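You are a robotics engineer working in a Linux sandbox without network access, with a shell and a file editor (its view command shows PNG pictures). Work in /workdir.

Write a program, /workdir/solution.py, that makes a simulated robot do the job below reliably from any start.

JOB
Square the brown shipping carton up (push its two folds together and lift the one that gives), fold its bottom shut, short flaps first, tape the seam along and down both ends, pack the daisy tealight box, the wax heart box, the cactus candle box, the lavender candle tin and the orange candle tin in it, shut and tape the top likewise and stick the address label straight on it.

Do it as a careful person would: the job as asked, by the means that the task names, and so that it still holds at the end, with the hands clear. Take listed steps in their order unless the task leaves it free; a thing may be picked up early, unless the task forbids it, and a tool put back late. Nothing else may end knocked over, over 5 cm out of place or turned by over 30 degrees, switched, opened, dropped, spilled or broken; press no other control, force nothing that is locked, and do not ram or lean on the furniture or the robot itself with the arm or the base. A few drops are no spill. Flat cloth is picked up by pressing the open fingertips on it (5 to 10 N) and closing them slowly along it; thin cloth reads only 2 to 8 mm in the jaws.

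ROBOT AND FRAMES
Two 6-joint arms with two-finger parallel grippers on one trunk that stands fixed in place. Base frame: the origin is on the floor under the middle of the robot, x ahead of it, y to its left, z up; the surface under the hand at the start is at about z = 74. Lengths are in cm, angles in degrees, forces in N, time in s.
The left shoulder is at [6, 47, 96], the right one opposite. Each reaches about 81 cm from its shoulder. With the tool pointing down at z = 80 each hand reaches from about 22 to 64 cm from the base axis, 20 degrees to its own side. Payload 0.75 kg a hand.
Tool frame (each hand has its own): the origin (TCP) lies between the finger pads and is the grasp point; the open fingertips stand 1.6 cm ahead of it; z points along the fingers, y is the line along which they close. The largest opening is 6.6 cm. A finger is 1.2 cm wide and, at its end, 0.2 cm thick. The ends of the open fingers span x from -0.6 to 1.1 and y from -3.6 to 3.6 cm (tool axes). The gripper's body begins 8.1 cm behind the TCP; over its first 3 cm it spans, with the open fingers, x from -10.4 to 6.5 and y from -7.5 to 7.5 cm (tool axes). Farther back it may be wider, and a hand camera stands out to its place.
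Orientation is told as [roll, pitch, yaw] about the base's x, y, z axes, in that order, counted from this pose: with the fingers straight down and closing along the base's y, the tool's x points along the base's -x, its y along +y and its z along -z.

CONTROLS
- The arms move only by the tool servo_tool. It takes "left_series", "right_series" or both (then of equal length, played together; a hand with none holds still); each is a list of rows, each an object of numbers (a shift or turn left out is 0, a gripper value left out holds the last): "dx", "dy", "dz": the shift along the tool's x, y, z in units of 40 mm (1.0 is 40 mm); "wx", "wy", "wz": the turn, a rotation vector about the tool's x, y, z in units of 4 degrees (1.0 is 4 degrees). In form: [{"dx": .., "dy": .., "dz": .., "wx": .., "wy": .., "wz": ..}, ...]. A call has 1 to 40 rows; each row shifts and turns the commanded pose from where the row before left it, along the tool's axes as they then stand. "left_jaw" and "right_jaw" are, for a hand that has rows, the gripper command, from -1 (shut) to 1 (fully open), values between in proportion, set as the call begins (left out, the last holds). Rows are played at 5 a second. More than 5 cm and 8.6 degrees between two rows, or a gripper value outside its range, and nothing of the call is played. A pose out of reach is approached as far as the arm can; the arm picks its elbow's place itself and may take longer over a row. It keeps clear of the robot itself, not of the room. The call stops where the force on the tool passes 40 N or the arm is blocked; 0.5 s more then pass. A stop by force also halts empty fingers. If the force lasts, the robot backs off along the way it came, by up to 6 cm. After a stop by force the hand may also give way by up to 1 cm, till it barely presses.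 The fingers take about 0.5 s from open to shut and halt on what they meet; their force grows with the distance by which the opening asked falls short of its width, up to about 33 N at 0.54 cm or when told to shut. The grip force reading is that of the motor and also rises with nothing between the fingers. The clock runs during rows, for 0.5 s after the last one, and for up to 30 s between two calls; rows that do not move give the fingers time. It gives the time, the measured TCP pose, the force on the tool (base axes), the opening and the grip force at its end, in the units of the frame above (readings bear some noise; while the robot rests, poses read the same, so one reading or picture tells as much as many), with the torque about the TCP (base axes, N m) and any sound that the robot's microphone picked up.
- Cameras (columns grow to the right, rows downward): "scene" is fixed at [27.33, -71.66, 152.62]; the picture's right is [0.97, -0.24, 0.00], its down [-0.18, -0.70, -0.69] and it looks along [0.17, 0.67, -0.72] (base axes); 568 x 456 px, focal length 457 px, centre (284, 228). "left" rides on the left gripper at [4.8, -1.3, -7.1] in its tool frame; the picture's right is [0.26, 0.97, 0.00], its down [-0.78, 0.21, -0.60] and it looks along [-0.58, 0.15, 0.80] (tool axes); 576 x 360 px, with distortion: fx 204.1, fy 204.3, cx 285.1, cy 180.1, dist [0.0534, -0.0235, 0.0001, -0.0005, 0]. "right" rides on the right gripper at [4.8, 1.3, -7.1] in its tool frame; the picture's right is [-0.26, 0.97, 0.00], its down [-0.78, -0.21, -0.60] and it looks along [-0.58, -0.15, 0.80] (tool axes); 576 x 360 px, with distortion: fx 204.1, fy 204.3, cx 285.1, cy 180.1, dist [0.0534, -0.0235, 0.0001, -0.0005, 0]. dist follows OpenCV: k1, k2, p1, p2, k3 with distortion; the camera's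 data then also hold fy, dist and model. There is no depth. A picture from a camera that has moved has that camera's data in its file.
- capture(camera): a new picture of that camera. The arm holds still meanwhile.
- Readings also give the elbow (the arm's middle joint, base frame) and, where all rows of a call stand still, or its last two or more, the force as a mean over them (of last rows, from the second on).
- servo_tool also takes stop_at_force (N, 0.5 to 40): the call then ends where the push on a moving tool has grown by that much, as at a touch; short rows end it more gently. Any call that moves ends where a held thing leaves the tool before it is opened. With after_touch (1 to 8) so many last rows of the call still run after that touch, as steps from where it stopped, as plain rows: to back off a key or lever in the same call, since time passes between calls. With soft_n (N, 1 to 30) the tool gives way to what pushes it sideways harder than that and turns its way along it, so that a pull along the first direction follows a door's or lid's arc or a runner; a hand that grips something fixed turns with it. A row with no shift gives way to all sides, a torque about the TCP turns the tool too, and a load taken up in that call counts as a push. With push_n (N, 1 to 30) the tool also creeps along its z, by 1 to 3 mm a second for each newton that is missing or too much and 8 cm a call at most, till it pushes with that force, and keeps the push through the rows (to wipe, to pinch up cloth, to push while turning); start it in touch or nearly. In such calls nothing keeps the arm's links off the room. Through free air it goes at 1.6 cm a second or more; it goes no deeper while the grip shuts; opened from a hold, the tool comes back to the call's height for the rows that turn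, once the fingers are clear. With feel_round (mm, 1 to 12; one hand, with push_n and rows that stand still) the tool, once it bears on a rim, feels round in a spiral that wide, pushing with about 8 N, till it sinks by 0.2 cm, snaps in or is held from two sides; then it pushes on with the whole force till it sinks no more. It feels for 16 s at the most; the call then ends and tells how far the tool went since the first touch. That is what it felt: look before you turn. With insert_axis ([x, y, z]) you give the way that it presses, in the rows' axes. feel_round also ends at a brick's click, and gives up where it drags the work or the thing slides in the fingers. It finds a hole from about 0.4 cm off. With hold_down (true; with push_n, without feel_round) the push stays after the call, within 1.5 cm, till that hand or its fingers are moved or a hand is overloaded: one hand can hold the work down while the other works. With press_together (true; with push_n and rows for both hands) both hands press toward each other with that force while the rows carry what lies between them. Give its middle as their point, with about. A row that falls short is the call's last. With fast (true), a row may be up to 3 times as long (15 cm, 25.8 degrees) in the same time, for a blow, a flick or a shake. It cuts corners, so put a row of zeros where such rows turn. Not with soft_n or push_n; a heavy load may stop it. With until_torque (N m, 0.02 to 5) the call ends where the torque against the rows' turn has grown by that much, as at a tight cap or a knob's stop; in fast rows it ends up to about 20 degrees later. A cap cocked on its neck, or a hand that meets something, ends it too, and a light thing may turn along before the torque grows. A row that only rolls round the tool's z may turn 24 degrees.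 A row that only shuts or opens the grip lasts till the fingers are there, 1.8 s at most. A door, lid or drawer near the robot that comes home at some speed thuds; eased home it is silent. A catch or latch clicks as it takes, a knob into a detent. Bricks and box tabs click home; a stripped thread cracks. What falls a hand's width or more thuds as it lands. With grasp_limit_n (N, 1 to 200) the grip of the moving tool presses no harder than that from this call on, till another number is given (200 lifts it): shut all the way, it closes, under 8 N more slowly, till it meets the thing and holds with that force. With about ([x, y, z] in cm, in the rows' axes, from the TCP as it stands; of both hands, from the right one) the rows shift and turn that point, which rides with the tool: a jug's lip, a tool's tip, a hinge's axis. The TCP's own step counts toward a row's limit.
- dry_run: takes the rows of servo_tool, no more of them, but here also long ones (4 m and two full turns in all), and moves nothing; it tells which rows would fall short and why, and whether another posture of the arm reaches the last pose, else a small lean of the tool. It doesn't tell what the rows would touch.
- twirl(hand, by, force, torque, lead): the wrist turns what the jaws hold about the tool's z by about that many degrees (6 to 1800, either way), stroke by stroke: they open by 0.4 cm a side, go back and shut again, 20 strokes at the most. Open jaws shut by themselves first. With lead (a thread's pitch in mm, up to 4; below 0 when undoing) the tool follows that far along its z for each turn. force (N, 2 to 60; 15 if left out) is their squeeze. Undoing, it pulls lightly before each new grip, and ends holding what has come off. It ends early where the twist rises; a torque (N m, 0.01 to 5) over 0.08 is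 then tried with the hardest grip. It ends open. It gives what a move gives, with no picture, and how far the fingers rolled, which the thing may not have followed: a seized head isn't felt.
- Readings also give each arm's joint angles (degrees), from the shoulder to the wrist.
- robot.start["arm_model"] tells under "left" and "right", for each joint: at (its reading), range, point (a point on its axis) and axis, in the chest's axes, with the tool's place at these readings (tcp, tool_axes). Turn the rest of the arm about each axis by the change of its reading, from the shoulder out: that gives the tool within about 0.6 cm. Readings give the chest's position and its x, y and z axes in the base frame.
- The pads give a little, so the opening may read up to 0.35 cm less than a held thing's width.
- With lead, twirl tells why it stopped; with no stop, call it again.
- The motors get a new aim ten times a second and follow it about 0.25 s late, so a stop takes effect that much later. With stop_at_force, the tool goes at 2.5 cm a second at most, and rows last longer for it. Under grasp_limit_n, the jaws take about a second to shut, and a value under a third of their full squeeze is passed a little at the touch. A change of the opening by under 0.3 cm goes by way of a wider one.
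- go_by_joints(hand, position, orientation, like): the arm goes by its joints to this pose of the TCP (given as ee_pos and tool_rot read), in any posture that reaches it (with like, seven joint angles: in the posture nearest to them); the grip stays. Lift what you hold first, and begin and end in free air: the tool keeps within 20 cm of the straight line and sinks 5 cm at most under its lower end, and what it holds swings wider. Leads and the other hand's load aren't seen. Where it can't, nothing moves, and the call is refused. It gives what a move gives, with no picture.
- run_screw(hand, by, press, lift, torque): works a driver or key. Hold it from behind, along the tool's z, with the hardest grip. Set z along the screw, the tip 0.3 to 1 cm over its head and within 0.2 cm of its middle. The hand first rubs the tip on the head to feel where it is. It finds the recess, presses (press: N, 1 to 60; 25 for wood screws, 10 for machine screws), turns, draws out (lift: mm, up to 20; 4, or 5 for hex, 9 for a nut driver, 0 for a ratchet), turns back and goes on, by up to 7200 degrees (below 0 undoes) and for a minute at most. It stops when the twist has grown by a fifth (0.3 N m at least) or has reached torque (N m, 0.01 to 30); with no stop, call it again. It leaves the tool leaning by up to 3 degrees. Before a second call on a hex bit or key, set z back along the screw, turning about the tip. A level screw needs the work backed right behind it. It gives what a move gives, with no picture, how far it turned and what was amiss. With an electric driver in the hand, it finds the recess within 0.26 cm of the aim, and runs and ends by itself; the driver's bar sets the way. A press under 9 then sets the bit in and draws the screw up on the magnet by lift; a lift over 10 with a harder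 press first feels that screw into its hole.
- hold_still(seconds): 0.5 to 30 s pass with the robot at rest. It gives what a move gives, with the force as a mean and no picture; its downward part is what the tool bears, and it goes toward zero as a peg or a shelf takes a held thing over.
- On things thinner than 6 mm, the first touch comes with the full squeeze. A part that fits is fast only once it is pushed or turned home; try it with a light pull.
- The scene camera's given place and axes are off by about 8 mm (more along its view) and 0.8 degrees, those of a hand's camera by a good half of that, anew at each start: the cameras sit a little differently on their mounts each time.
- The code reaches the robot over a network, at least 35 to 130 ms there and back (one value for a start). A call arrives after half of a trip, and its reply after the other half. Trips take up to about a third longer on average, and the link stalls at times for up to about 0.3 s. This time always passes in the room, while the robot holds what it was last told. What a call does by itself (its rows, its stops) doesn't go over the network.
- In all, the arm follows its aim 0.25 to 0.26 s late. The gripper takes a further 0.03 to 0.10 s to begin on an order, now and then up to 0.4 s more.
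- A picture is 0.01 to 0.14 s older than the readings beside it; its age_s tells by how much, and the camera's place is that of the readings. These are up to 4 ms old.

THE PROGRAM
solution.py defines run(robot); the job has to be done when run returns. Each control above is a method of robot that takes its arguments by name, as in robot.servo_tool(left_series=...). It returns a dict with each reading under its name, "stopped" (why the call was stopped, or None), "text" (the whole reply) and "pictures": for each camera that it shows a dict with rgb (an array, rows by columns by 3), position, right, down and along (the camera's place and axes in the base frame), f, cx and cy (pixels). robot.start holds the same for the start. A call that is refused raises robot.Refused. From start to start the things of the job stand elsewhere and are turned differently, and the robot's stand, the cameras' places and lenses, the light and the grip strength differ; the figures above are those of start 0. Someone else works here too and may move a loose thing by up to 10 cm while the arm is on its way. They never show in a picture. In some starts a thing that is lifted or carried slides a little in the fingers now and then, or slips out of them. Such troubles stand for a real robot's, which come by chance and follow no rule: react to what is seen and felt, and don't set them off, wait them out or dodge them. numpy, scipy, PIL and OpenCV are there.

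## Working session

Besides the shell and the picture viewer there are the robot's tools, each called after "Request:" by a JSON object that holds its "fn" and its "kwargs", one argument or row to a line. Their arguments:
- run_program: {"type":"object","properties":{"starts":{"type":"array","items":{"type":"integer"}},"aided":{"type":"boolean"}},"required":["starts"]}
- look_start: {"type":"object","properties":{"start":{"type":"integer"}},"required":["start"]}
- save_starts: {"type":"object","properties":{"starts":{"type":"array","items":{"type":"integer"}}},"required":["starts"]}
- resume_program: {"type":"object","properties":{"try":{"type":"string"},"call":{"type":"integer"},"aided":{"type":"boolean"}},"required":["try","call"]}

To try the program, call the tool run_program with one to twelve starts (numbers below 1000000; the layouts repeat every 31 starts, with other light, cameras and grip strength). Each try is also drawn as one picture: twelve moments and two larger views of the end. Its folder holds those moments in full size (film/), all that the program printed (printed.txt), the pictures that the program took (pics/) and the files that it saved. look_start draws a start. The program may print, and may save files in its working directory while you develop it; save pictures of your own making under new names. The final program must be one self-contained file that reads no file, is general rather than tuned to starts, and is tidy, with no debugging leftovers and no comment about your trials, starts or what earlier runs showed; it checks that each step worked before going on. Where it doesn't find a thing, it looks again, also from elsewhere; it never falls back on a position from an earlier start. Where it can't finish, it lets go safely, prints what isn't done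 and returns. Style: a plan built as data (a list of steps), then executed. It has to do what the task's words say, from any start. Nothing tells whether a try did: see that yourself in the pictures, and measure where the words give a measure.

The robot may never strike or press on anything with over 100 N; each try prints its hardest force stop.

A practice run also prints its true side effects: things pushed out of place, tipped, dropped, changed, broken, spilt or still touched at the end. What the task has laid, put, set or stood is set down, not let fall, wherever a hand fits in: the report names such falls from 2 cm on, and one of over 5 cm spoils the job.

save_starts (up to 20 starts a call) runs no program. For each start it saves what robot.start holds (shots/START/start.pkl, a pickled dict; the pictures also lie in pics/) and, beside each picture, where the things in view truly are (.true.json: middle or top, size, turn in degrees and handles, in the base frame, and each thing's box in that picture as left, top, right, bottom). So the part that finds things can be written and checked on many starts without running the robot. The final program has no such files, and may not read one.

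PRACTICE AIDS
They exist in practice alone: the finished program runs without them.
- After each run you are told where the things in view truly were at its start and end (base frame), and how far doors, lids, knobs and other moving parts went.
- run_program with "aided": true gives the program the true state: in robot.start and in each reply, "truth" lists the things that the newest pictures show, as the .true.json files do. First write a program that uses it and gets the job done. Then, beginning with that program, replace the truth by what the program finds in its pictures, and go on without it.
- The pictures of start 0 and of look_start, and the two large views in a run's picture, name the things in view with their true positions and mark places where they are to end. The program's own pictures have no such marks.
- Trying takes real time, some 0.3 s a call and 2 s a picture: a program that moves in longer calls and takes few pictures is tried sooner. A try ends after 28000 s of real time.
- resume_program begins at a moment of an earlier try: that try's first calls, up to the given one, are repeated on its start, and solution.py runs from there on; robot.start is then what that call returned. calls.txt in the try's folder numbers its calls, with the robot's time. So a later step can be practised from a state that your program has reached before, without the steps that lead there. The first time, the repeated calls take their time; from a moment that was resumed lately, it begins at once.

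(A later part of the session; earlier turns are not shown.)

```bash
cd /workdir && cat src/h_tape.py src/j_plan.py dev/harness.py dev/b dev/lg dev/tr
```

```text
# ---------------------------------------------------------------------------------------------------------------------
# Taping
# ---------------------------------------------------------------------------------------------------------------------

ROLLER, ROLLER_RADIUS = vec(23.55, -3.35, 0), 1.1
GUN_WEIGHT, GUN_MIDDLE = 2.8, vec(11.5, 1.5, 0)
GUN_BALLS = np.array([(x, 0, 0, 1.7) for x in (-4.5, -2, 0.5, 3, 5.5)]
                     + [(13.2 + 3 * cos(angle), 2.55 + 3 * sin(angle), 0, 3.2) for angle in range(0, 360, 45)]
                     + [(x, y, 1.6 * side, 1.4) for side in SIDES for x, y in (ROLLER[:2], (21.5, -1.8), (19, -1.5))])
GUN_HANG = Pose((4.7, -0.1, -0.95), axes_along(vec(sin(51), 0, -cos(51)), -Y))  # sunk until its handle meets the hand
GRIP_STIFFNESS = 0.7  # N m per degree

# Stretches of the tape's way. For each point: x and z on the carton, the way that the surface faces there, the gun's
# lean, and the forces that press the roller on and pull it along.
UP_THE_FIRST_END = [[(-END, 0.6, -90, -58, 4, 0)],
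                    [(-END, 2, -90, -60, 4, 2), (-END, 4.3, -90, -58, 4, 1.5)]]
ONTO_THE_SEAM = [[(-END, TOP + 1.2, -90, -50, 3, 2), (-11.8, TOP + 0.3, 0, -36, 0, 2.5)],
                 [(-11.6, TOP, 0, -25, 7, 2), (-8.5, TOP, 0, -20, 9, 1)],
                 [(-5.5, TOP, 0, -20, 10, 0.8)], [(-2, TOP, 0, -20, 10, 0.5)]]
ALONG_THE_SEAM = [[(1, TOP, 0, 5, 9, 0.5)], [(4, TOP, 0, 22, 9, 0.5)], [(7.5, TOP, 0, 25, 9, 0.5)],
                  [(11.3, TOP, 0, 30, 9, 0.5)]]
DOWN_THE_SECOND_END = [[(END + 0.3, TOP, 45, 40, 0, 1), (END + 0.4, 3.8, 90, 52, 0, 0), (END + 0.3, 2.6, 90, 60, 0, 0),
                        (END, 2.6, 90, 60, 7, 0)],
                       [(END, 0, 90, 60, 9, 0.5)]]
CUT = [(END, 0, 90, lean, 6, 1) for lean in (50, 42, 38, 34, 30)]


def roller_at(carton, grip, x, z, facing, lean, push=0.0, pull=0.0):
    """The waypoint at which the gun's roller bears on the carton."""
    outward, onward = carton.R @ turn(Y, facing)[:, 2], carton.R @ turn(Y, facing)[:, 0]
    axes = carton.R @ turn(Y, lean) @ np.c_[-Z, -X, Y]
    gun = Pose(carton(x, -0.4, z) + ROLLER_RADIUS * outward - axes @ ROLLER, axes)
    tool, force = gun @ grip, pull * onward - push * outward
    moment = np.cross(gun(ROLLER) - tool.p, force) / 100
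    return Press(Pose(tool.p, turn(axes[:, 2], moment @ axes[:, 2] / GRIP_STIFFNESS) @ tool.R), force + GUN_WEIGHT * Z,
                 moment + np.cross(gun(GUN_MIDDLE) - tool.p, GUN_WEIGHT * Z) / 100)


def way_to_handle(gun, tilt, swing):
    """Tool poses from above the lying gun down to its handle. Going up, they tilt so that the gun stays about level."""
    return [gun.pose @ Pose((4.5, 0, height - 0.7), turn(Z, swing) @ turn(Y, -tilt - 1.7 * height) @ turn(X, 180))
            for height in (10, 4, 0)]


def take_gun(job):
    body, right, gun = job.body, job.right, job.gun

    def merit(slant):
        places, attitudes = map(np.array, zip(*((pose.p, pose.R) for pose in way_to_handle(gun, *slant))))
        ease = body.ease(right, places, attitudes, job.obstacles(gun, TABLE_TOP), 5)[0]
        return min(ease.min(), 0.8) + slant[0] / 50 - abs(slant[1]) / 25

    slant = max(lattice(range(10, 36, 5), range(-15, 16, 5)), key=merit)
    log('   gun tilt', slant, round(merit(slant) - slant[0] / 50 + abs(slant[1]) / 25, 1))
    hover_over(job, right, gun, way_to_handle(gun, *slant)[0], 5)
    above, near, grasp = way = way_to_handle(gun, *slant)
    body.settle(right, near)
    job.confirm(gun, right)
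    body.settle(right, grasp, 0.3)
    body.set_jaws(right, 0, 0.6)
    if not 1.7 < body.width(right) < 2.7:
        body.set_jaws(right, 5)
        raise Trouble("the hand has missed the tape gun's handle")
    job.held[right], job.homes[gun], right.opening = gun, way, body.width(right)
    right.load = np.c_[GUN_HANG.local(GUN_BALLS[:, :3]), GUN_BALLS[:, 3]]
    body.move(right, near, above)
    body.anchor(right)


def gun_in_hand(job, views):
    """The tool's pose on the gun, as the pictures show it."""
    tool = job.body.tool(job.right)

    def grip(x):
        return GUN_HANG @ Pose(x[:3], from_rotvec(x[3:]))

    def model(x):
        return [(placed(blocks, tool @ grip(x).inverse()), paint) for blocks, paint in job.gun.parts]

    x, d, matched = refine(views, model, (0.4, 0.1, 0.4, 1, 5, 1), (1.5, 1, 0.6, 0.4))
    log('   in hand', x, d, round(matched, 2))
    return grip(x) if matched > 0.45 else GUN_HANG


def lay_tape(job, grip, stretches):
    """Roll the gun along stretches, pressing harder wherever the tape is not heard to come off the roll."""
    body, harder = job.body, 0.0
    for stretch in stretches:
        for attempt in range(4):
            points = [(*point[:4], point[4] + harder * (point[4] > 0), point[5]) for point in stretch[-bool(attempt):]]
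            body.move(job.right, *(roller_at(job.carton.pose, grip, *point) for point in points), speed=3, turn_rate=15)
            dbg(job, ('tape', grip, points[-1]), False)
            if "snap" in body.heard:
                raise Trouble("the tape has parted")
            roller = grip.local(ROLLER)
            if np.linalg.norm(body.tool(job.right)(roller) - job.right.pose(roller)) > 3:
                raise Trouble("the tape gun has not followed the carton")
            if "rip" in body.heard or harder >= 6 or not stretch[-1][4]:
                break
            harder += 2


def tape_seam(job):
    """One strip of tape: up the near end, along the seam, down the far end, and cut."""
    body, left, right = job.body, job.left, job.right
    take_gun(job)
    start = (-END - 2.5, 2, -90, -55)
    body.travel(right, roller_at(job.carton.pose, GUN_HANG, *start).pose, job.obstacles(job.gun))
    views = job.look(left, right)
    job.carton = find_carton(views, job.carton, 0) or job.carton
    pose, grip = job.carton.pose, gun_in_hand(job, views)
    body.settle(right, roller_at(pose, grip, -END - 1.5, 0.6, -90, -58).pose, 0.3)
    dbg(job, ('tape', grip, 'ready'))
    lay_tape(job, grip, UP_THE_FIRST_END)
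    lay_tape(job, grip, ONTO_THE_SEAM)

    gun_lane = Block(pose @ Pose((10, 6, 30)), (40, 10, 24))
    spot = pose(4, -6.3, TOP)
    ease, q = body.ease(left, touching(spot + 1.5 * Z, Z, ATTITUDES), ATTITUDES, job.obstacles() + [gun_lane], SHUT)
    axes = ATTITUDES[(np.minimum(ease, 1) - np.abs(q - left.q).max(1) / 150).argmax()]
    log('   beside', ease.max().round(1), angle_between(axes, left.pose.R).round())
    body.move(left, left.pose.shifted(2.5 * Z))
    body.anchor(left)
    body.set_jaws(left, SHUT)
    body.settle(left, touch(spot + 1.5 * Z, Z, axes).pose, 0.4)
    body.move(left, touch(spot, Z, axes), touch(spot, Z, axes, 16), speed=2)

    lay_tape(job, grip, ALONG_THE_SEAM)
    lay_tape(job, grip, DOWN_THE_SECOND_END)
    dbg(job, 'far wall')
    for point in CUT:
        body.move(right, roller_at(pose, grip, *point), speed=3, turn_rate=15)
        dbg(job, ('tape', grip, point), False)
        if "snap" in body.heard:
            break
    body.move(right, roller_at(pose, grip, END + 2, 0.5, 90, 38), roller_at(pose, grip, END + 2, 8, 90, 20))
    body.anchor(right)
    body.move(left, left.pose.shifted(6 * Z))
    body.anchor(left)


def put_back(job, arm):
    """Set what a hand holds down where it was picked up."""
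    way = job.homes[job.held[arm]]
    job.body.travel(arm, way[0], job.obstacles())
    job.body.move(arm, *way[1:], speed=4)
    release(job, arm, *way[-2::-1])


def return_gun(job):
    put_back(job, job.right)
    job.find(job.gun, job.look(job.right))


def taped(views, carton, points, normal):
    """For points on the line of the seam, whether some view shows another colour there than on either side."""
    strips = carton(points[:, None] + np.outer((-1.2, 0, 1.2, -5, -4, 4, 5), Y))
    contrast = np.zeros(len(points))
    for view in views:
        if unit(carton.local(view.pose.p) - points.mean(0)) @ normal > 0.2:
            pixels = view.project(strips)
            colours = sample(view.saturation, pixels, 0) * np.exp(1j * np.radians(sample(view.hue, pixels, 0)))
            apart = np.abs(colours[:, :3].mean(1, keepdims=True) - colours[:, 3:]).min(1)
            contrast = np.maximum(contrast, apart * ~sample(view.hidden, pixels, 0, 1).any(1))
    log('   taped', contrast)
    return contrast > 0.06


def check_tape(job):
    """See that the tape lies along the seam and down both ends."""
    for arm in job.body.arms:
        job.face(arm, job.carton.pose(-arm.sign * END, 0, 3), 14, side=2 * job.carton.pose.R @ vec(-arm.sign, 0, 1))
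    views = job.look(*job.body.arms)
    job.carton = find_carton(views, job.carton, 0) or job.carton
    covered = [taped(views, job.carton.pose, lattice((side * END,), (0,), (3.8, 3, 2.2, 1.4, 0.6, -0.2, -1)), side * X) for side in SIDES]
    covered.append(taped(views, job.carton.pose, lattice(np.linspace(-11, 11, 12), (0,), (TOP,)), Z))


# ---------------------------------------------------------------------------------------------------------------------
# The plan
# ---------------------------------------------------------------------------------------------------------------------

@dataclass
class Step:
    what: str
    action: object
    arguments: tuple = ()
    back: int = 0  # how many of the steps before it have to be done again after a trouble


def clear_hands(job):
    job.rest(job.left, job.right)


PLAN = [
    Step("calibrate the arms on the flat carton", learn_arms),
    Step("find the things on the table", survey_table),
    Step("make room for the carton", make_room),
    Step("lay the flat carton within reach", slide_flat_carton, back=1),
    Step("square the carton up", square_up, back=2),
    Step("stand the carton bottom up", stand_bottom_up, back=3),
    Step("fold the bottom's short flaps", fold_short_flaps, (148,)),
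    Step("fold the bottom's long flaps", fold_long_flaps),
    Step("tape the bottom", tape_seam, back=1),
    Step("put the tape gun back", return_gun),
    Step("check the bottom's tape", check_tape),
    Step("turn the carton upright", turn_upright),
    Step("open the top wide", open_wide),
    Step("pack the daisy tealight box", pack, (0, Berth((1.5, -2.8), (2.8, -2.8), -90, (17,), shove=True))),
    Step("pack the wax heart box", pack, (1, Berth((-1.5, -2.8), (-2.8, -2.8), -90, (17,), shove=True))),
    Step("pack the cactus candle box", pack, (2, Berth((-1.5, -4.4), (-1.5, -5), -90, (18,)))),
    Step("pack the lavender candle tin", pack, (3, Berth((-1.6, 4.5), (-1.6, 5.1), 90, (18,)))),
    Step("pack the orange candle tin", pack, (4, Berth((3.2, 0.6), (1.9, 0.5), 90, (7, 14)))),
    Step("bring the carton back to its working place", bring_to, (WORKING_PLACE,)),
    Step("fold the top's short flaps", fold_short_flaps, (141,)),
    Step("fold the top's long flaps", fold_long_flaps),
    Step("tape the top", tape_seam, back=1),
    Step("put the tape gun back", return_gun),
    Step("check the top's tape", check_tape),
    Step("take the address label", take_label),
    Step("stick the address label on", stick_label),
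    Step("take the hands clear", clear_hands),
]


TRIES = 4
ESCAPES = unit(lattice((-1, 0, 1), (-1, 0, 1), (0.3, 1.2, 4)))


def back_off(job, arm):
    """Take a hand out into free air, each time in the direction that gains the most room."""
    body, obstacles = job.body, job.obstacles()
    for _ in range(5):
        if body.clearance(arm, arm.q[None], obstacles, arm.opening)[0] > 2:
            break
        q, stretch = arm.solve(arm.pose.p + ESCAPES[:, None] * vec(1.5, 3, 4.5)[:, None], arm.pose.R)
        room = body.clearance(arm, q.reshape(-1, 6), obstacles, arm.opening).reshape(stretch.shape)
        merit = (np.minimum(room, 3) - 20 * np.maximum(stretch - REACH + 0.1, 0)).mean(1) + ESCAPES[:, 2]
        body.move(arm, arm.pose.shifted(4.5 * ESCAPES[merit.argmax()]))
    body.anchor(arm)


def let_go(job, arm):
    """Set down what a hand holds, unless it has slipped out."""
    if arm in job.held and job.body.width(arm) < 1:
        release(job, arm, arm.pose)
    if arm in job.held:
        put_back(job, arm)


def take_stock(job):
    if job.calibrated:
        job.survey_carton()
        survey_table(job)


def attempt(job, what, action, *arguments):
    """Tells whether an action has worked."""
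    try:
        action(job, *arguments)
    except (Trouble, job.body.robot.Refused) as trouble:
        print(f"Could not {what}: {trouble}.")
        dbg(job, ('trouble', trouble))
        return False
    return True


def recover(job):
    for action in (back_off, let_go):
        for arm in (job.right, job.left):
            attempt(job, f"free the {arm.name} hand", action, arm)
    attempt(job, "see how things stand", take_stock)


def execute(job, plan, index=0):
    """Carry out the steps; returns those that are not done."""
    troubles = [0] * len(plan)
    while index < len(plan) and max(troubles) < TRIES:
        step = plan[index]
        if attempt(job, step.what, step.action, *step.arguments):
            index += 1
            dbg(job, ('mark', index), False)
        else:
            troubles[index] += 1
            index -= step.back
            recover(job)
    return plan[index:]


def run(robot):
    job = Job(robot)
    undone = execute(job, PLAN)
    if undone:
        attempt(job, "take the hands clear", clear_hands)
        print("Not done: " + "; ".join(step.what for step in undone) + ".")
    else:
        print("The carton is packed, taped and labelled.")


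# ======================= development harness =======================
from scipy.optimize import least_squares
import pickle, json, os, sys, time, traceback, types
np.set_printoptions(precision=2, suppress=True, linewidth=200)
RESUME=None; UNTIL=99; FROM=None; HOOK=None; STOP_ON_TROUBLE=False
def log(*a):
    with open('log.txt','a') as f: print(*a,file=f)
class Spy:
    def __init__(s,robot): s.r=robot; s.start=robot.start; s.n=0; s.T={}; s.Refused=robot.Refused; s.note(robot.start)
    def __getstate__(s): return {k:v for k,v in s.__dict__.items() if k not in('r','start','Refused')}
    def note(s,r):
        for t in r.get('truth') or []: s.T[t['name'].replace('brown shipping ','').replace('carton ','')]=dict(t,n=s.n)
        extra=[l[:250] for l in r.get('text','').split('\n') if l and not l.startswith(('left_','right_','clock','chest','left joints','right joints','truth','stops so far')) and l.replace('rip','').strip(' ,.')!='heard:']
        if extra and 'clock' in r and extra!=['heard: snap']: log('  TEXT',s.n,extra)
        with open('rec.pkl','ab') as f: pickle.dump((s.n,{k:v for k,v in r.items() if k not in('pictures','text','arm_model')}),f)
        return r
    def servo_tool(s,**k): s.n+=1; return s.note(dict(s.r.servo_tool(**k),sent=(s.n,k)))
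    def hold_still(s,**k): s.n+=1; return s.note(s.r.hold_still(**k))
    def capture(s,camera):
        s.n+=1
        r=s.note(s.r.capture(camera=camera)); p=r['pictures'][camera]; cv2.imwrite(f'c{s.n:03d}_{camera[0]}.png',p['rgb'][...,::-1])
        json.dump({k:(v.tolist() if hasattr(v,'tolist') else v) for k,v in p.items() if k!='rgb'},open(f'c{s.n:03d}_{camera[0]}.json','w')); return r
class Pk(pickle.Pickler):
    def persistent_id(s,o): return o.__name__ if isinstance(o,(type,types.FunctionType)) and globals().get(o.__name__) is o and o.__module__==Pose.__module__ else None
class Un(pickle.Unpickler):
    def persistent_load(s,n): return globals()[n]
def mark(job,index):
    b=job.body; b.reading={k:v for k,v in b.reading.items() if k not in('pictures','truth')}
    with open(f'st{b.robot.n:03d}.pkl','wb') as f: Pk(f).dump((job,index))
    log(f'== mark {b.robot.n} t={b.reading.get("clock")} cpu={time.process_time():.0f} next {index}: {PLAN[index].what if index<len(PLAN) else "END"}')
def restore(robot,run,n):
    job,index=Un(open(f'/workdir/runs/{run}/st{n:03d}.pkl','rb')).load(); job.body.robot.r=robot; job.body.robot.Refused=robot.Refused
    for old,new in zip((job.gun,job.feeder,*job.goods),(tape_gun(),label_feeder(),*goods())): old.parts,old.bulk=new.parts,new.bulk
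    for k,v in dict(held={},packed=[],calibrated=True).items(): job.__dict__.setdefault(k,v)
    return job,index
def tcarton(job):
    """truth in the frame of the believed carton"""
    T=job.body.robot.T; n=job.body.robot.n; o=''
    if job.carton and 'carton' in T and T['carton']['n']==n:
        t=T['carton']; c=vec(*t['centre']); w=min((job.carton.wall(i).p for i in(2,3)),key=lambda p:np.linalg.norm(p-c))
        o+=f" d={((c-w)@turn(Z,job.carton.pose.yaw)).round(1)} dyaw={wrap(t['yaw']-job.carton.pose.yaw,180):.0f} tilt {t['tilt']}"
    T={k:t for k,t in T.items() if t['n']==n}
    o+=''.join(f" {k[0]}W {T[k]['now']:.0f}" for k in('left wall','right wall') if k in T)
    for e in('bottom','top'): o+=f' {e[0].upper()}:'+','.join(f"{T[f'{k} {e} flap']['now']:.0f}" if f'{k} {e} flap' in T else '?' for k in('left','right','front','back'))
    return o
def moved(job):
    t=job.body.robot.T.get('carton'); now=np.r_[t['centre'],t['yaw']/5]; last=getattr(job,'_last',now*0)
    if np.abs(now-last).max()<.45: return ''
    job._last=now; return tcarton(job).split(' tilt')[0]
def tgun(job,guess):
    t=job.body.robot.T.get('red tape gun')
    if not t or t['n']!=job.body.robot.n: return None
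    c=vec(*t['centre']); h=vec(*t['handles'][0]); f=lambda x:from_rotvec(x)@guess.R
    x=least_squares(lambda x:np.r_[(f(x)@vec(9.33,1.78,0)-(c-h))/.05,(np.degrees(np.arccos(f(x)[2,2]))-t['tilt'])/.4*(t['tilt']>5),x*.05,(x@guess.R[:,0])*.7],np.zeros(3)).x
    return Pose(h,f(x))
def dbg(job,tag,picture=True):
    b=job.body; T=b.robot.T
    if picture: b.robot.capture(camera='scene')
    o=f'#{b.robot.n} '
    if isinstance(tag,str): log(o+tag+tcarton(job),'lag',*(b.lag(a).round(1) for a in b.arms))
    elif tag[0]=='mark': log('   state'+tcarton(job)+tthings(job)*(tag[1]==2)); mark(job,tag[1])
    elif tag[0]=='trouble':
        log(o+'!!TROUBLE',tag[1],[f.name for f in traceback.extract_tb(tag[1].__traceback__)[1:]],tcarton(job))
        if STOP_ON_TROUBLE: raise KeyboardInterrupt
    elif tag[0]=='tape':
        g0=b.tool(job.right)@tag[1].inverse(); g=tgun(job,g0); P=job.carton.pose
        lean=lambda g:round(atan2(-g.R[:,0]@P.R[:,0],-g.R[2,0]))
        log(o+'tape',np.round(tag[2],1) if not isinstance(tag[2],str) else tag[2],'est',P.local(g0(ROLLER)).round(1),lean(g0),*(('true',P.local(g(ROLLER)).round(1),lean(g)) if g else ()),'rips',b.heard.count('rip'),'SNAP'*('snap' in b.heard),moved(job))
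    elif tag[0]=='good':
        _,good,arm,what,lean=tag; t=T.get(good.name)
        if t and t['n']==b.robot.n:
            c=vec(*t['centre']); log(o+what,good.name[:6],arm.name[0],lean,'in tool',b.tool(arm).local(c).round(1),'in carton',job.carton.pose.local(c).round(1),'yaw',round(wrap(t['yaw']-job.carton.pose.yaw,180)),'tilt',t['tilt'],'w',b.width(arm),'lag',b.lag(arm).round(1),moved(job))
        else: log(o+what,good.name[:6],arm.name[0],lean,'unseen','w',b.width(arm),'lag',b.lag(arm).round(1))
def tthings(job):
    T=job.body.robot.T; o=''
    for th,k in [(job.gun,'red tape gun'),(job.feeder,'address label')]+[(g,g.name) for g in job.goods]:
        if th.pose and k in T:
            t=T[k]; d=vec(*(t['handles'][0] if th is job.gun else t['centre']))-th.pose.p; dy=wrap(t['yaw']-th.pose.yaw,90)*(len(th.yaws)>1)
            if np.abs(d).max()>.35 or abs(dy)>3: o+=f' {th.name[:6]} {d.round(1)} {dy:.0f}'
    return o
def run(robot):
    t0=time.time(); globals()['print']=lambda *a,**k:__import__('builtins').print(*a,**k) if k else None
    try:
        if RESUME: job,first=restore(robot,*RESUME)
        else: job,first=Job(Spy(robot)),0
        if HOOK: HOOK(job)
        undone=execute(job,PLAN[:UNTIL],first if FROM is None else FROM)
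        log('FAILED '+undone[0].what if undone else 'FINISHED')
    except KeyboardInterrupt: pass
    except Exception as e: log('ABORT',repr(e),[(f.name,f.line[:70]) for f in traceback.extract_tb(e.__traceback__)[-4:]])
    log('wall',round(time.time()-t0),'cpu',round(time.process_time()))
#!/bin/bash
# dev/b [python statements...]  -> solution.py with harness
cd /workdir; cat src/*.py dev/harness.py > solution.py; for f in "$@"; do if [ -f "dev/$f" ]; then cat dev/$f; else echo "$f"; fi >> solution.py; done
python3 -m pyflakes solution.py 2>/dev/null | grep -v "imported but\|redefinition"; python3 -B -c "import solution"
#!/bin/bash
# dev/lg [runprefix] [from-step] : logs of a run
cd /workdir; p=${1:-$(basename $(dev/last) | cut -c1-3)}
for d in runs/$p*; do echo "#### $d"; sed -n "/next ${2:-0}:/,\$p" $d/log.txt > /tmp/lg.txt; [ -s /tmp/lg.txt ] || cp $d/log.txt /tmp/lg.txt; sed 's/  */ /g; s/\[ /[/g; s/ \]/]/g; s/-0\([], ]\)/0\1/g; s/\.\([] ]\)/\1/g' /tmp/lg.txt | cut -c1-${W:-200} | tail -${N:-200}; done
#!/bin/bash
# dev/tr [run] : troubles only, with the step they happened in
cd /workdir; N=9999 W=${W:-210} dev/lg $1 | awk '/^== mark/{s=$3" "$4" step "$7} /####|FAILED|FINISHED|ABORT|^wall/{print} /TROUBLE|TEXT/{print "  ["s"] "$0}'
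```

```bash
cd /workdir && cat src/i_goods.py
```

```text
# ---------------------------------------------------------------------------------------------------------------------
# Packing and labelling
# ---------------------------------------------------------------------------------------------------------------------

FLOOR = 0.65  # the height of the carton's floor above the table
ANY_LEAN = (0, 10, -10, 20, -20, 30, 40)


@dataclass
class Berth:
    """A good's place in the carton, and how the hand gets there between the walls."""
    landing: tuple      # x and y at which it comes down past the goods that are in already
    resting: tuple      # x and y at which it is set down
    heading: float      # toward which the fingers lean, from the carton's x
    leans: tuple        # of the fingers: the first for setting it down, any of them for picking it up
    shove: bool = False  # whether it is then pushed on to the end wall


def hover_over(job, arm, thing, hover, opening):
    """Bring a hand to a pose near a thing, and measure the thing afresh from there."""
    job.body.travel(arm, hover, job.obstacles(), opening)
    views, expected = job.look(arm, scene=False), marks_on(thing.blocks())
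    if not job.is_gone(thing, views):
        thing.pose = find_thing(job.screened(views, thing), thing, around(thing.pose.p, 3.6)) or thing.pose
        if cdist(marks_on(thing.blocks()), expected).min(1).max() < 1.6:
            return
    raise Trouble(f"the {thing.name} has been moved")


def release(job, arm, *way_out, opening=WIDE):
    job.body.set_jaws(arm, opening, 0.6)
    del job.held[arm]
    arm.load = arm.load[:0]
    job.body.move(arm, *way_out, speed=8)
    job.body.anchor(arm)


def leaning(headings, lean):
    """Attitudes with level jaws and the fingers leaning toward the headings."""
    return turn(Z, headings) @ turn(Y, -lean) @ POINTING_DOWN


def grasp_place(good, middles, attitudes):
    return middles + good.height / 2 * Z - attitudes @ vec(0.45, 0, 0.6)


def grasp_headings(good, yaw):
    return yaw + np.arange(0, 360, max(good.yaws.stop, 15))


def grasp_ease(job, arm, good, middles, attitudes):
    """How easily a hand comes down on a good, for stacks of places of the good and attitudes of the hand."""
    places, obstacles = grasp_place(good, middles, attitudes), job.obstacles(good, TABLE_TOP)
    ease, q = job.body.ease(arm, places, attitudes, obstacles, WIDE)
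    for height in (4.5, 9):
        fit = ease > 0
        ease[fit] = np.minimum(ease[fit], job.body.ease(arm, places[fit] + height * Z, attitudes[fit], obstacles, WIDE)[0])
    return np.minimum(ease, AMPLE) - np.abs(q[:, 5]) / 600


def best_grasp(job, arm, good, leans):
    """The ease, lean and attitude of the best grasp on a good where it stands."""
    options = [(lean, axes) for lean in leans for axes in leaning(grasp_headings(good, good.pose.yaw), lean)]
    leans, attitudes = map(np.array, zip(*options))
    ease = grasp_ease(job, arm, good, good.pose.p, attitudes)
    best = (ease - np.abs(leans) / 80).argmax()
    return ease[best], leans[best], attitudes[best]


def pick_up(job, arm, good, leans):
    """Take a good off the table; returns the lean at which it is held."""
    body = job.body
    e, lean, axes = best_grasp(job, arm, good, leans)
    log('   grasp', arm.name, good.name[:6], good.pose.p[:2].round(), round(e, 1), lean)
    hover_over(job, arm, good, Pose(grasp_place(good, good.pose.p, axes) + 9 * Z, axes), WIDE)
    axes = min(leaning(grasp_headings(good, good.pose.yaw), lean), key=lambda option: angle_between(option, arm.pose.R))
    pose = Pose(grasp_place(good, good.pose.p, axes), axes)
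    body.settle(arm, pose.shifted((good.height / 2 + 2) * Z), speed=8)
    job.confirm(good, arm)
    body.move(arm, pose, speed=2.5)
    dbg(job, ('good', good, arm, 'down', lean), False)
    if body.lag(arm)[2] > 0.8:
        raise Trouble(f"a finger has come down on the {good.name}")
    body.set_jaws(arm, 0, 0.6)
    if body.width(arm) < 3.5:
        body.set_jaws(arm, WIDE)
        raise Trouble(f"the hand has missed the {good.name}")
    job.held[arm], job.homes[good], arm.opening = good, [pose.shifted(7 * Z), pose], body.width(arm)
    corners = pose.local(marks_on(good.blocks())[::5])
    arm.load = np.c_[corners, np.full(len(corners), 0.3)]
    body.move(arm, pose.shifted(7 * Z), speed=8)
    body.anchor(arm)
    return lean


def shift_good(job, arm, good, merit):
    """Move a good to the best of the free spots on the table; merit rates stacks of middles and yaws like an ease."""
    body = job.body
    job.rest(body.other(arm))
    lean = best_grasp(job, arm, good, ANY_LEAN)[1]
    spots = lattice(np.arange(job.edge + 5, 62, 1.5), np.arange(-8, 28, 1.5), (good.pose.p[2],))
    spots = spots[gap_to(job.obstacles(good, TABLE_TOP), spots[:, None], 0) > 3]
    middles, yaws = np.repeat(spots, 24, 0), np.tile(np.arange(0, 360, 15), len(spots))
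    outline = marks_on(good.bulk)[::3] @ np.swapaxes(turn(Z, yaws), 1, 2)
    room = gap_to(job.obstacles(good, TABLE_TOP), middles[:, None] + outline, 0.5)
    ease = np.minimum(room, grasp_ease(job, arm, good, middles, leaning(yaws, lean)))
    middles, yaws, ease = (values[ease >= min(ease.max(), 0.2)] for values in (middles, yaws, ease))
    worth = merit(middles, yaws)
    best = (np.minimum(ease, worth) + 0.1 * (ease + worth)).argmax()
    log('   spot', middles[best], yaws[best], ease[best].round(1), worth[best].round(1))
    axes = leaning(yaws[best], pick_up(job, arm, good, (lean,)))
    pose = Pose(grasp_place(good, middles[best], axes), axes)
    body.travel(arm, pose.shifted(6 * Z), job.obstacles(good))
    body.move(arm, pose.shifted(1.5 * Z), pose, speed=4)
    good.pose = level(*middles[best], yaws[best])
    release(job, arm, pose.shifted(9 * Z))


def hand_over(job, good, leans):
    """With the left hand, move a good to where the right hand can take it."""
    def taking(middles, yaws):
        return np.max([grasp_ease(job, job.right, good, middles, leaning(yaws + swing, max(leans)))
                       for swing in range(0, 360, max(good.yaws.stop, 45))], 0)

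    job.rest(job.left)
    shift_good(job, job.left, good, taking)
    job.rest(job.left)


def make_room(job):
    """Move aside the goods that stand where the left hand will push the flat carton, or where the carton will stand."""
    zones = [Block(place_for(job, *place), (END + 2, HALF_WIDTH + 2.5, 9)) for place in (WORKING_PLACE, PACKING_PLACE)]
    zones.append(Block(place_for(job, *PACKING_PLACE), (END + 7, HALF_WIDTH + 9, 9)))
    if is_flat(job.carton):
        zones += room_for_squaring(squaring_place(job))
    for good in sorted(job.goods, key=lambda good: -good.pose.p[1]):
        def aside(middles, yaws):
            outline = middles[:, None] + marks_on(good.bulk)[::3] @ np.swapaxes(turn(Z, yaws), 1, 2)
            room = np.minimum(gap_to(zones, outline, 0), gap_to(job.obstacles(good, TABLE_TOP), outline, 1.5))
            return np.minimum(room, AMPLE) - np.abs(middles[:, 1] - 20) / 20

        if gap_to(zones, marks_on(good.blocks()), 0) < 0:
            job.rest(job.left, job.right)
            ease, arm = max(((best_grasp(job, arm, good, ANY_LEAN)[0], arm) for arm in job.body.arms),
                            key=lambda option: min(option[0], 0.5))
            if ease > 0:
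                shift_good(job, arm, good, aside)


def lower_in(job, good, berth, lean):
    """Lower the good in the right hand, which holds it at a lean, into the carton and set it down."""
    body, right, pose = job.body, job.right, job.carton.pose
    axes = leaning(pose.yaw + berth.heading, berth.leans[0])
    middle = TABLE + FLOOR + good.height + 2.5 * sin(abs(lean - berth.leans[0]))

    def over(spot, height):
        return Pose(grasp_place(good, vec(*pose(*spot, 0)[:2], middle + height), axes), axes)

    entry = (0, 0.7 * berth.landing[1])
    body.travel(right, over(entry, 13), job.obstacles(good))
    job.confirm_carton()
    body.move(right, over(entry, 6.5), speed=8)
    body.settle(right, over(berth.landing, 4.8), 0.25)
    body.move(right, over(berth.landing, 3), over(berth.resting, 2.8), over(berth.resting, 0), speed=3)
    dbg(job, ('good', good, right, 'in', 0))
    release(job, right, over(berth.resting, 2.5), opening=min(body.width(right) + 1, WIDE))
    good.pose = None
    job.packed.append(good)


def shove_to_end(job, good, spot):
    """Push a flat box that lies across the carton up to the end wall, to leave the middle free.

    The fingers rise on the way, which takes weight off the box, so that it does not drag the carton along.
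    """
    body, right, pose = job.body, job.right, job.carton.pose
    side, half_width = np.sign(spot[0]), good.bulk[0].half[1]
    inward, floor, begin = -side * pose.R[:, 0], TABLE + FLOOR - pose.p[2], abs(spot[0]) - half_width - 1.2
    points = [pose(side * x, spot[1], floor + z)
              for x, z in ((begin, 4), (begin, 0.5), (HALF_LENGTH - 2 * half_width - 0.3, 1.8))]
    options = ATTITUDES[(angle_between(ATTITUDES, right.pose.R) < 50) & (ATTITUDES[..., 2] @ inward < 0.1)]
    cost = angle_between(options, right.pose.R) / 100
    stages = [Stage(touching(point, inward, options), options, job.obstacles(TABLE_TOP, job.carton)
                    + job.carton.blocks()[:8], cost) for point in points]
    attitudes, e = choose_attitudes(right, stages, SHUT)
    log('   shove', round(e, 1))
    above, behind, home = (touch(point, inward, axes) for point, axes in zip(points, attitudes))
    body.set_jaws(right, SHUT)
    body.settle(right, above.pose, 0.3)
    body.move(right, behind, home)
    dbg(job, ('good', good, right, 'shoved', 0), False)
    body.move(right, above)


def pack(job, index, berth):
    body, right, good = job.body, job.right, job.goods[index]
    job.rest(job.left)
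    if best_grasp(job, right, good, berth.leans)[0] < 0.5:
        hand_over(job, good, berth.leans)
    lower_in(job, good, berth, pick_up(job, right, good, berth.leans))
    if berth.shove:
        shove_to_end(job, good, berth.resting)
    pose = job.carton.pose
    axes = leaning(pose.yaw + berth.heading, berth.leans[0])
    body.move(right, *(Pose(pose(0, 0.5 * berth.landing[1], z), axes) for z in (5, 14)), speed=8)
    body.anchor(right)
    views = job.screened(job.survey_carton(), good)
    pose = job.carton.pose
    floor = pose(lattice(np.arange(-10, 10.1), np.arange(-6, 6.1), (TABLE + FLOOR + good.height - pose.p[2],)))
    seen = find_thing(views, good, floor)
    log('   packed at', seen and pose.local(seen.p))
    dbg(job, ('good', good, right, 'truly', 0), False)


def take_label(job):
    """Pinch the label's free end with the left hand and draw it off the feeder."""
    body, left, feeder = job.body, job.left, job.feeder
    job.rest(job.right)
    job.face(left, feeder.pose.p, 12)
    job.find(feeder, job.look(left))
    options = feeder.pose.R @ np.array([axes_along(vec(cos(pitch), 0, -sin(pitch)), Z) for pitch in (35, 27, 20)])
    axes = options[np.minimum(left.comfort(*left.solve(feeder.pose(-5, 0, 1), options)), 1.2).argmax()]

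    def pinch(x, z):
        return fingertip_at(feeder.pose(x, 0, z), axes)

    body.travel(left, pinch(-7.5, 0.6), job.obstacles(), 3)
    body.settle(left, pinch(-6.7, 0.2))
    body.move(left, pinch(-3.9, -0.1), speed=3)
    body.set_jaws(left, 0, 0.8)
    body.move(left, pinch(-5, 1), pinch(-7, 4), pinch(-9, 9), speed=3)
    body.anchor(left)
    left.load = np.array([(0, 0, 5, 4), (0, 0, 9, 4)])
    dbg(job, 'label up')


def stick_label(job):
    """Lay the label along the carton beside the seam, far end first, and press it on with the right hand."""
    body, left, right, pose = job.body, job.left, job.right, job.carton.pose
    along, aside, far_end, free_length = pose.R[:, 0], 4.1, -5.0, 9.5
    laying = axes_along(-along - 0.85 * Z, Z)
    pressing = min((axes_along(0.7 * along - Z, side * pose.R[:, 1]) for side in SIDES),
                   key=lambda axes: abs(right.solve(pose(0, aside, TOP), axes)[0][5]))

    def dab(x, height=0.0, force=0.0):
        return touch(pose(x, aside, TOP + height), Z, pressing, force)

    body.travel(left, fingertip_at(pose(far_end + 5.2, aside, TOP + 11), laying), job.obstacles())
    body.travel(right, dab(far_end - 7, 4).pose, job.obstacles(), 4.5)
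    job.confirm_carton()
    dbg(job, 'label over', False)
    body.move(left, *(fingertip_at(pose(far_end + free_length * cos(angle), aside, TOP + free_length * sin(angle)), laying)
                      for angle in (55, 40, 25, 12, 4)), speed=3)
    body.move(right, dab(far_end + 1.7, 2), dab(far_end + 1.7), dab(far_end + 1.7, force=8))
    dbg(job, 'label laid')
    body.set_jaws(left, 1)
    left.load = left.load[:0]
    body.move(left, left.pose.shifted(4 * along + 1.5 * Z), speed=2)
    body.move(left, left.pose.shifted(9 * along + 5 * Z))
    for last, x in itertools.pairwise(far_end + vec(1.7, 4.4, 7.1, 9.8)):
        body.move(right, dab(last, 1.5), dab(x, 1.5), dab(x), dab(x, force=8))
    body.move(right, dab(x, 6))
    for arm in body.arms:
        body.anchor(arm)
    dbg(job, 'label done')
```

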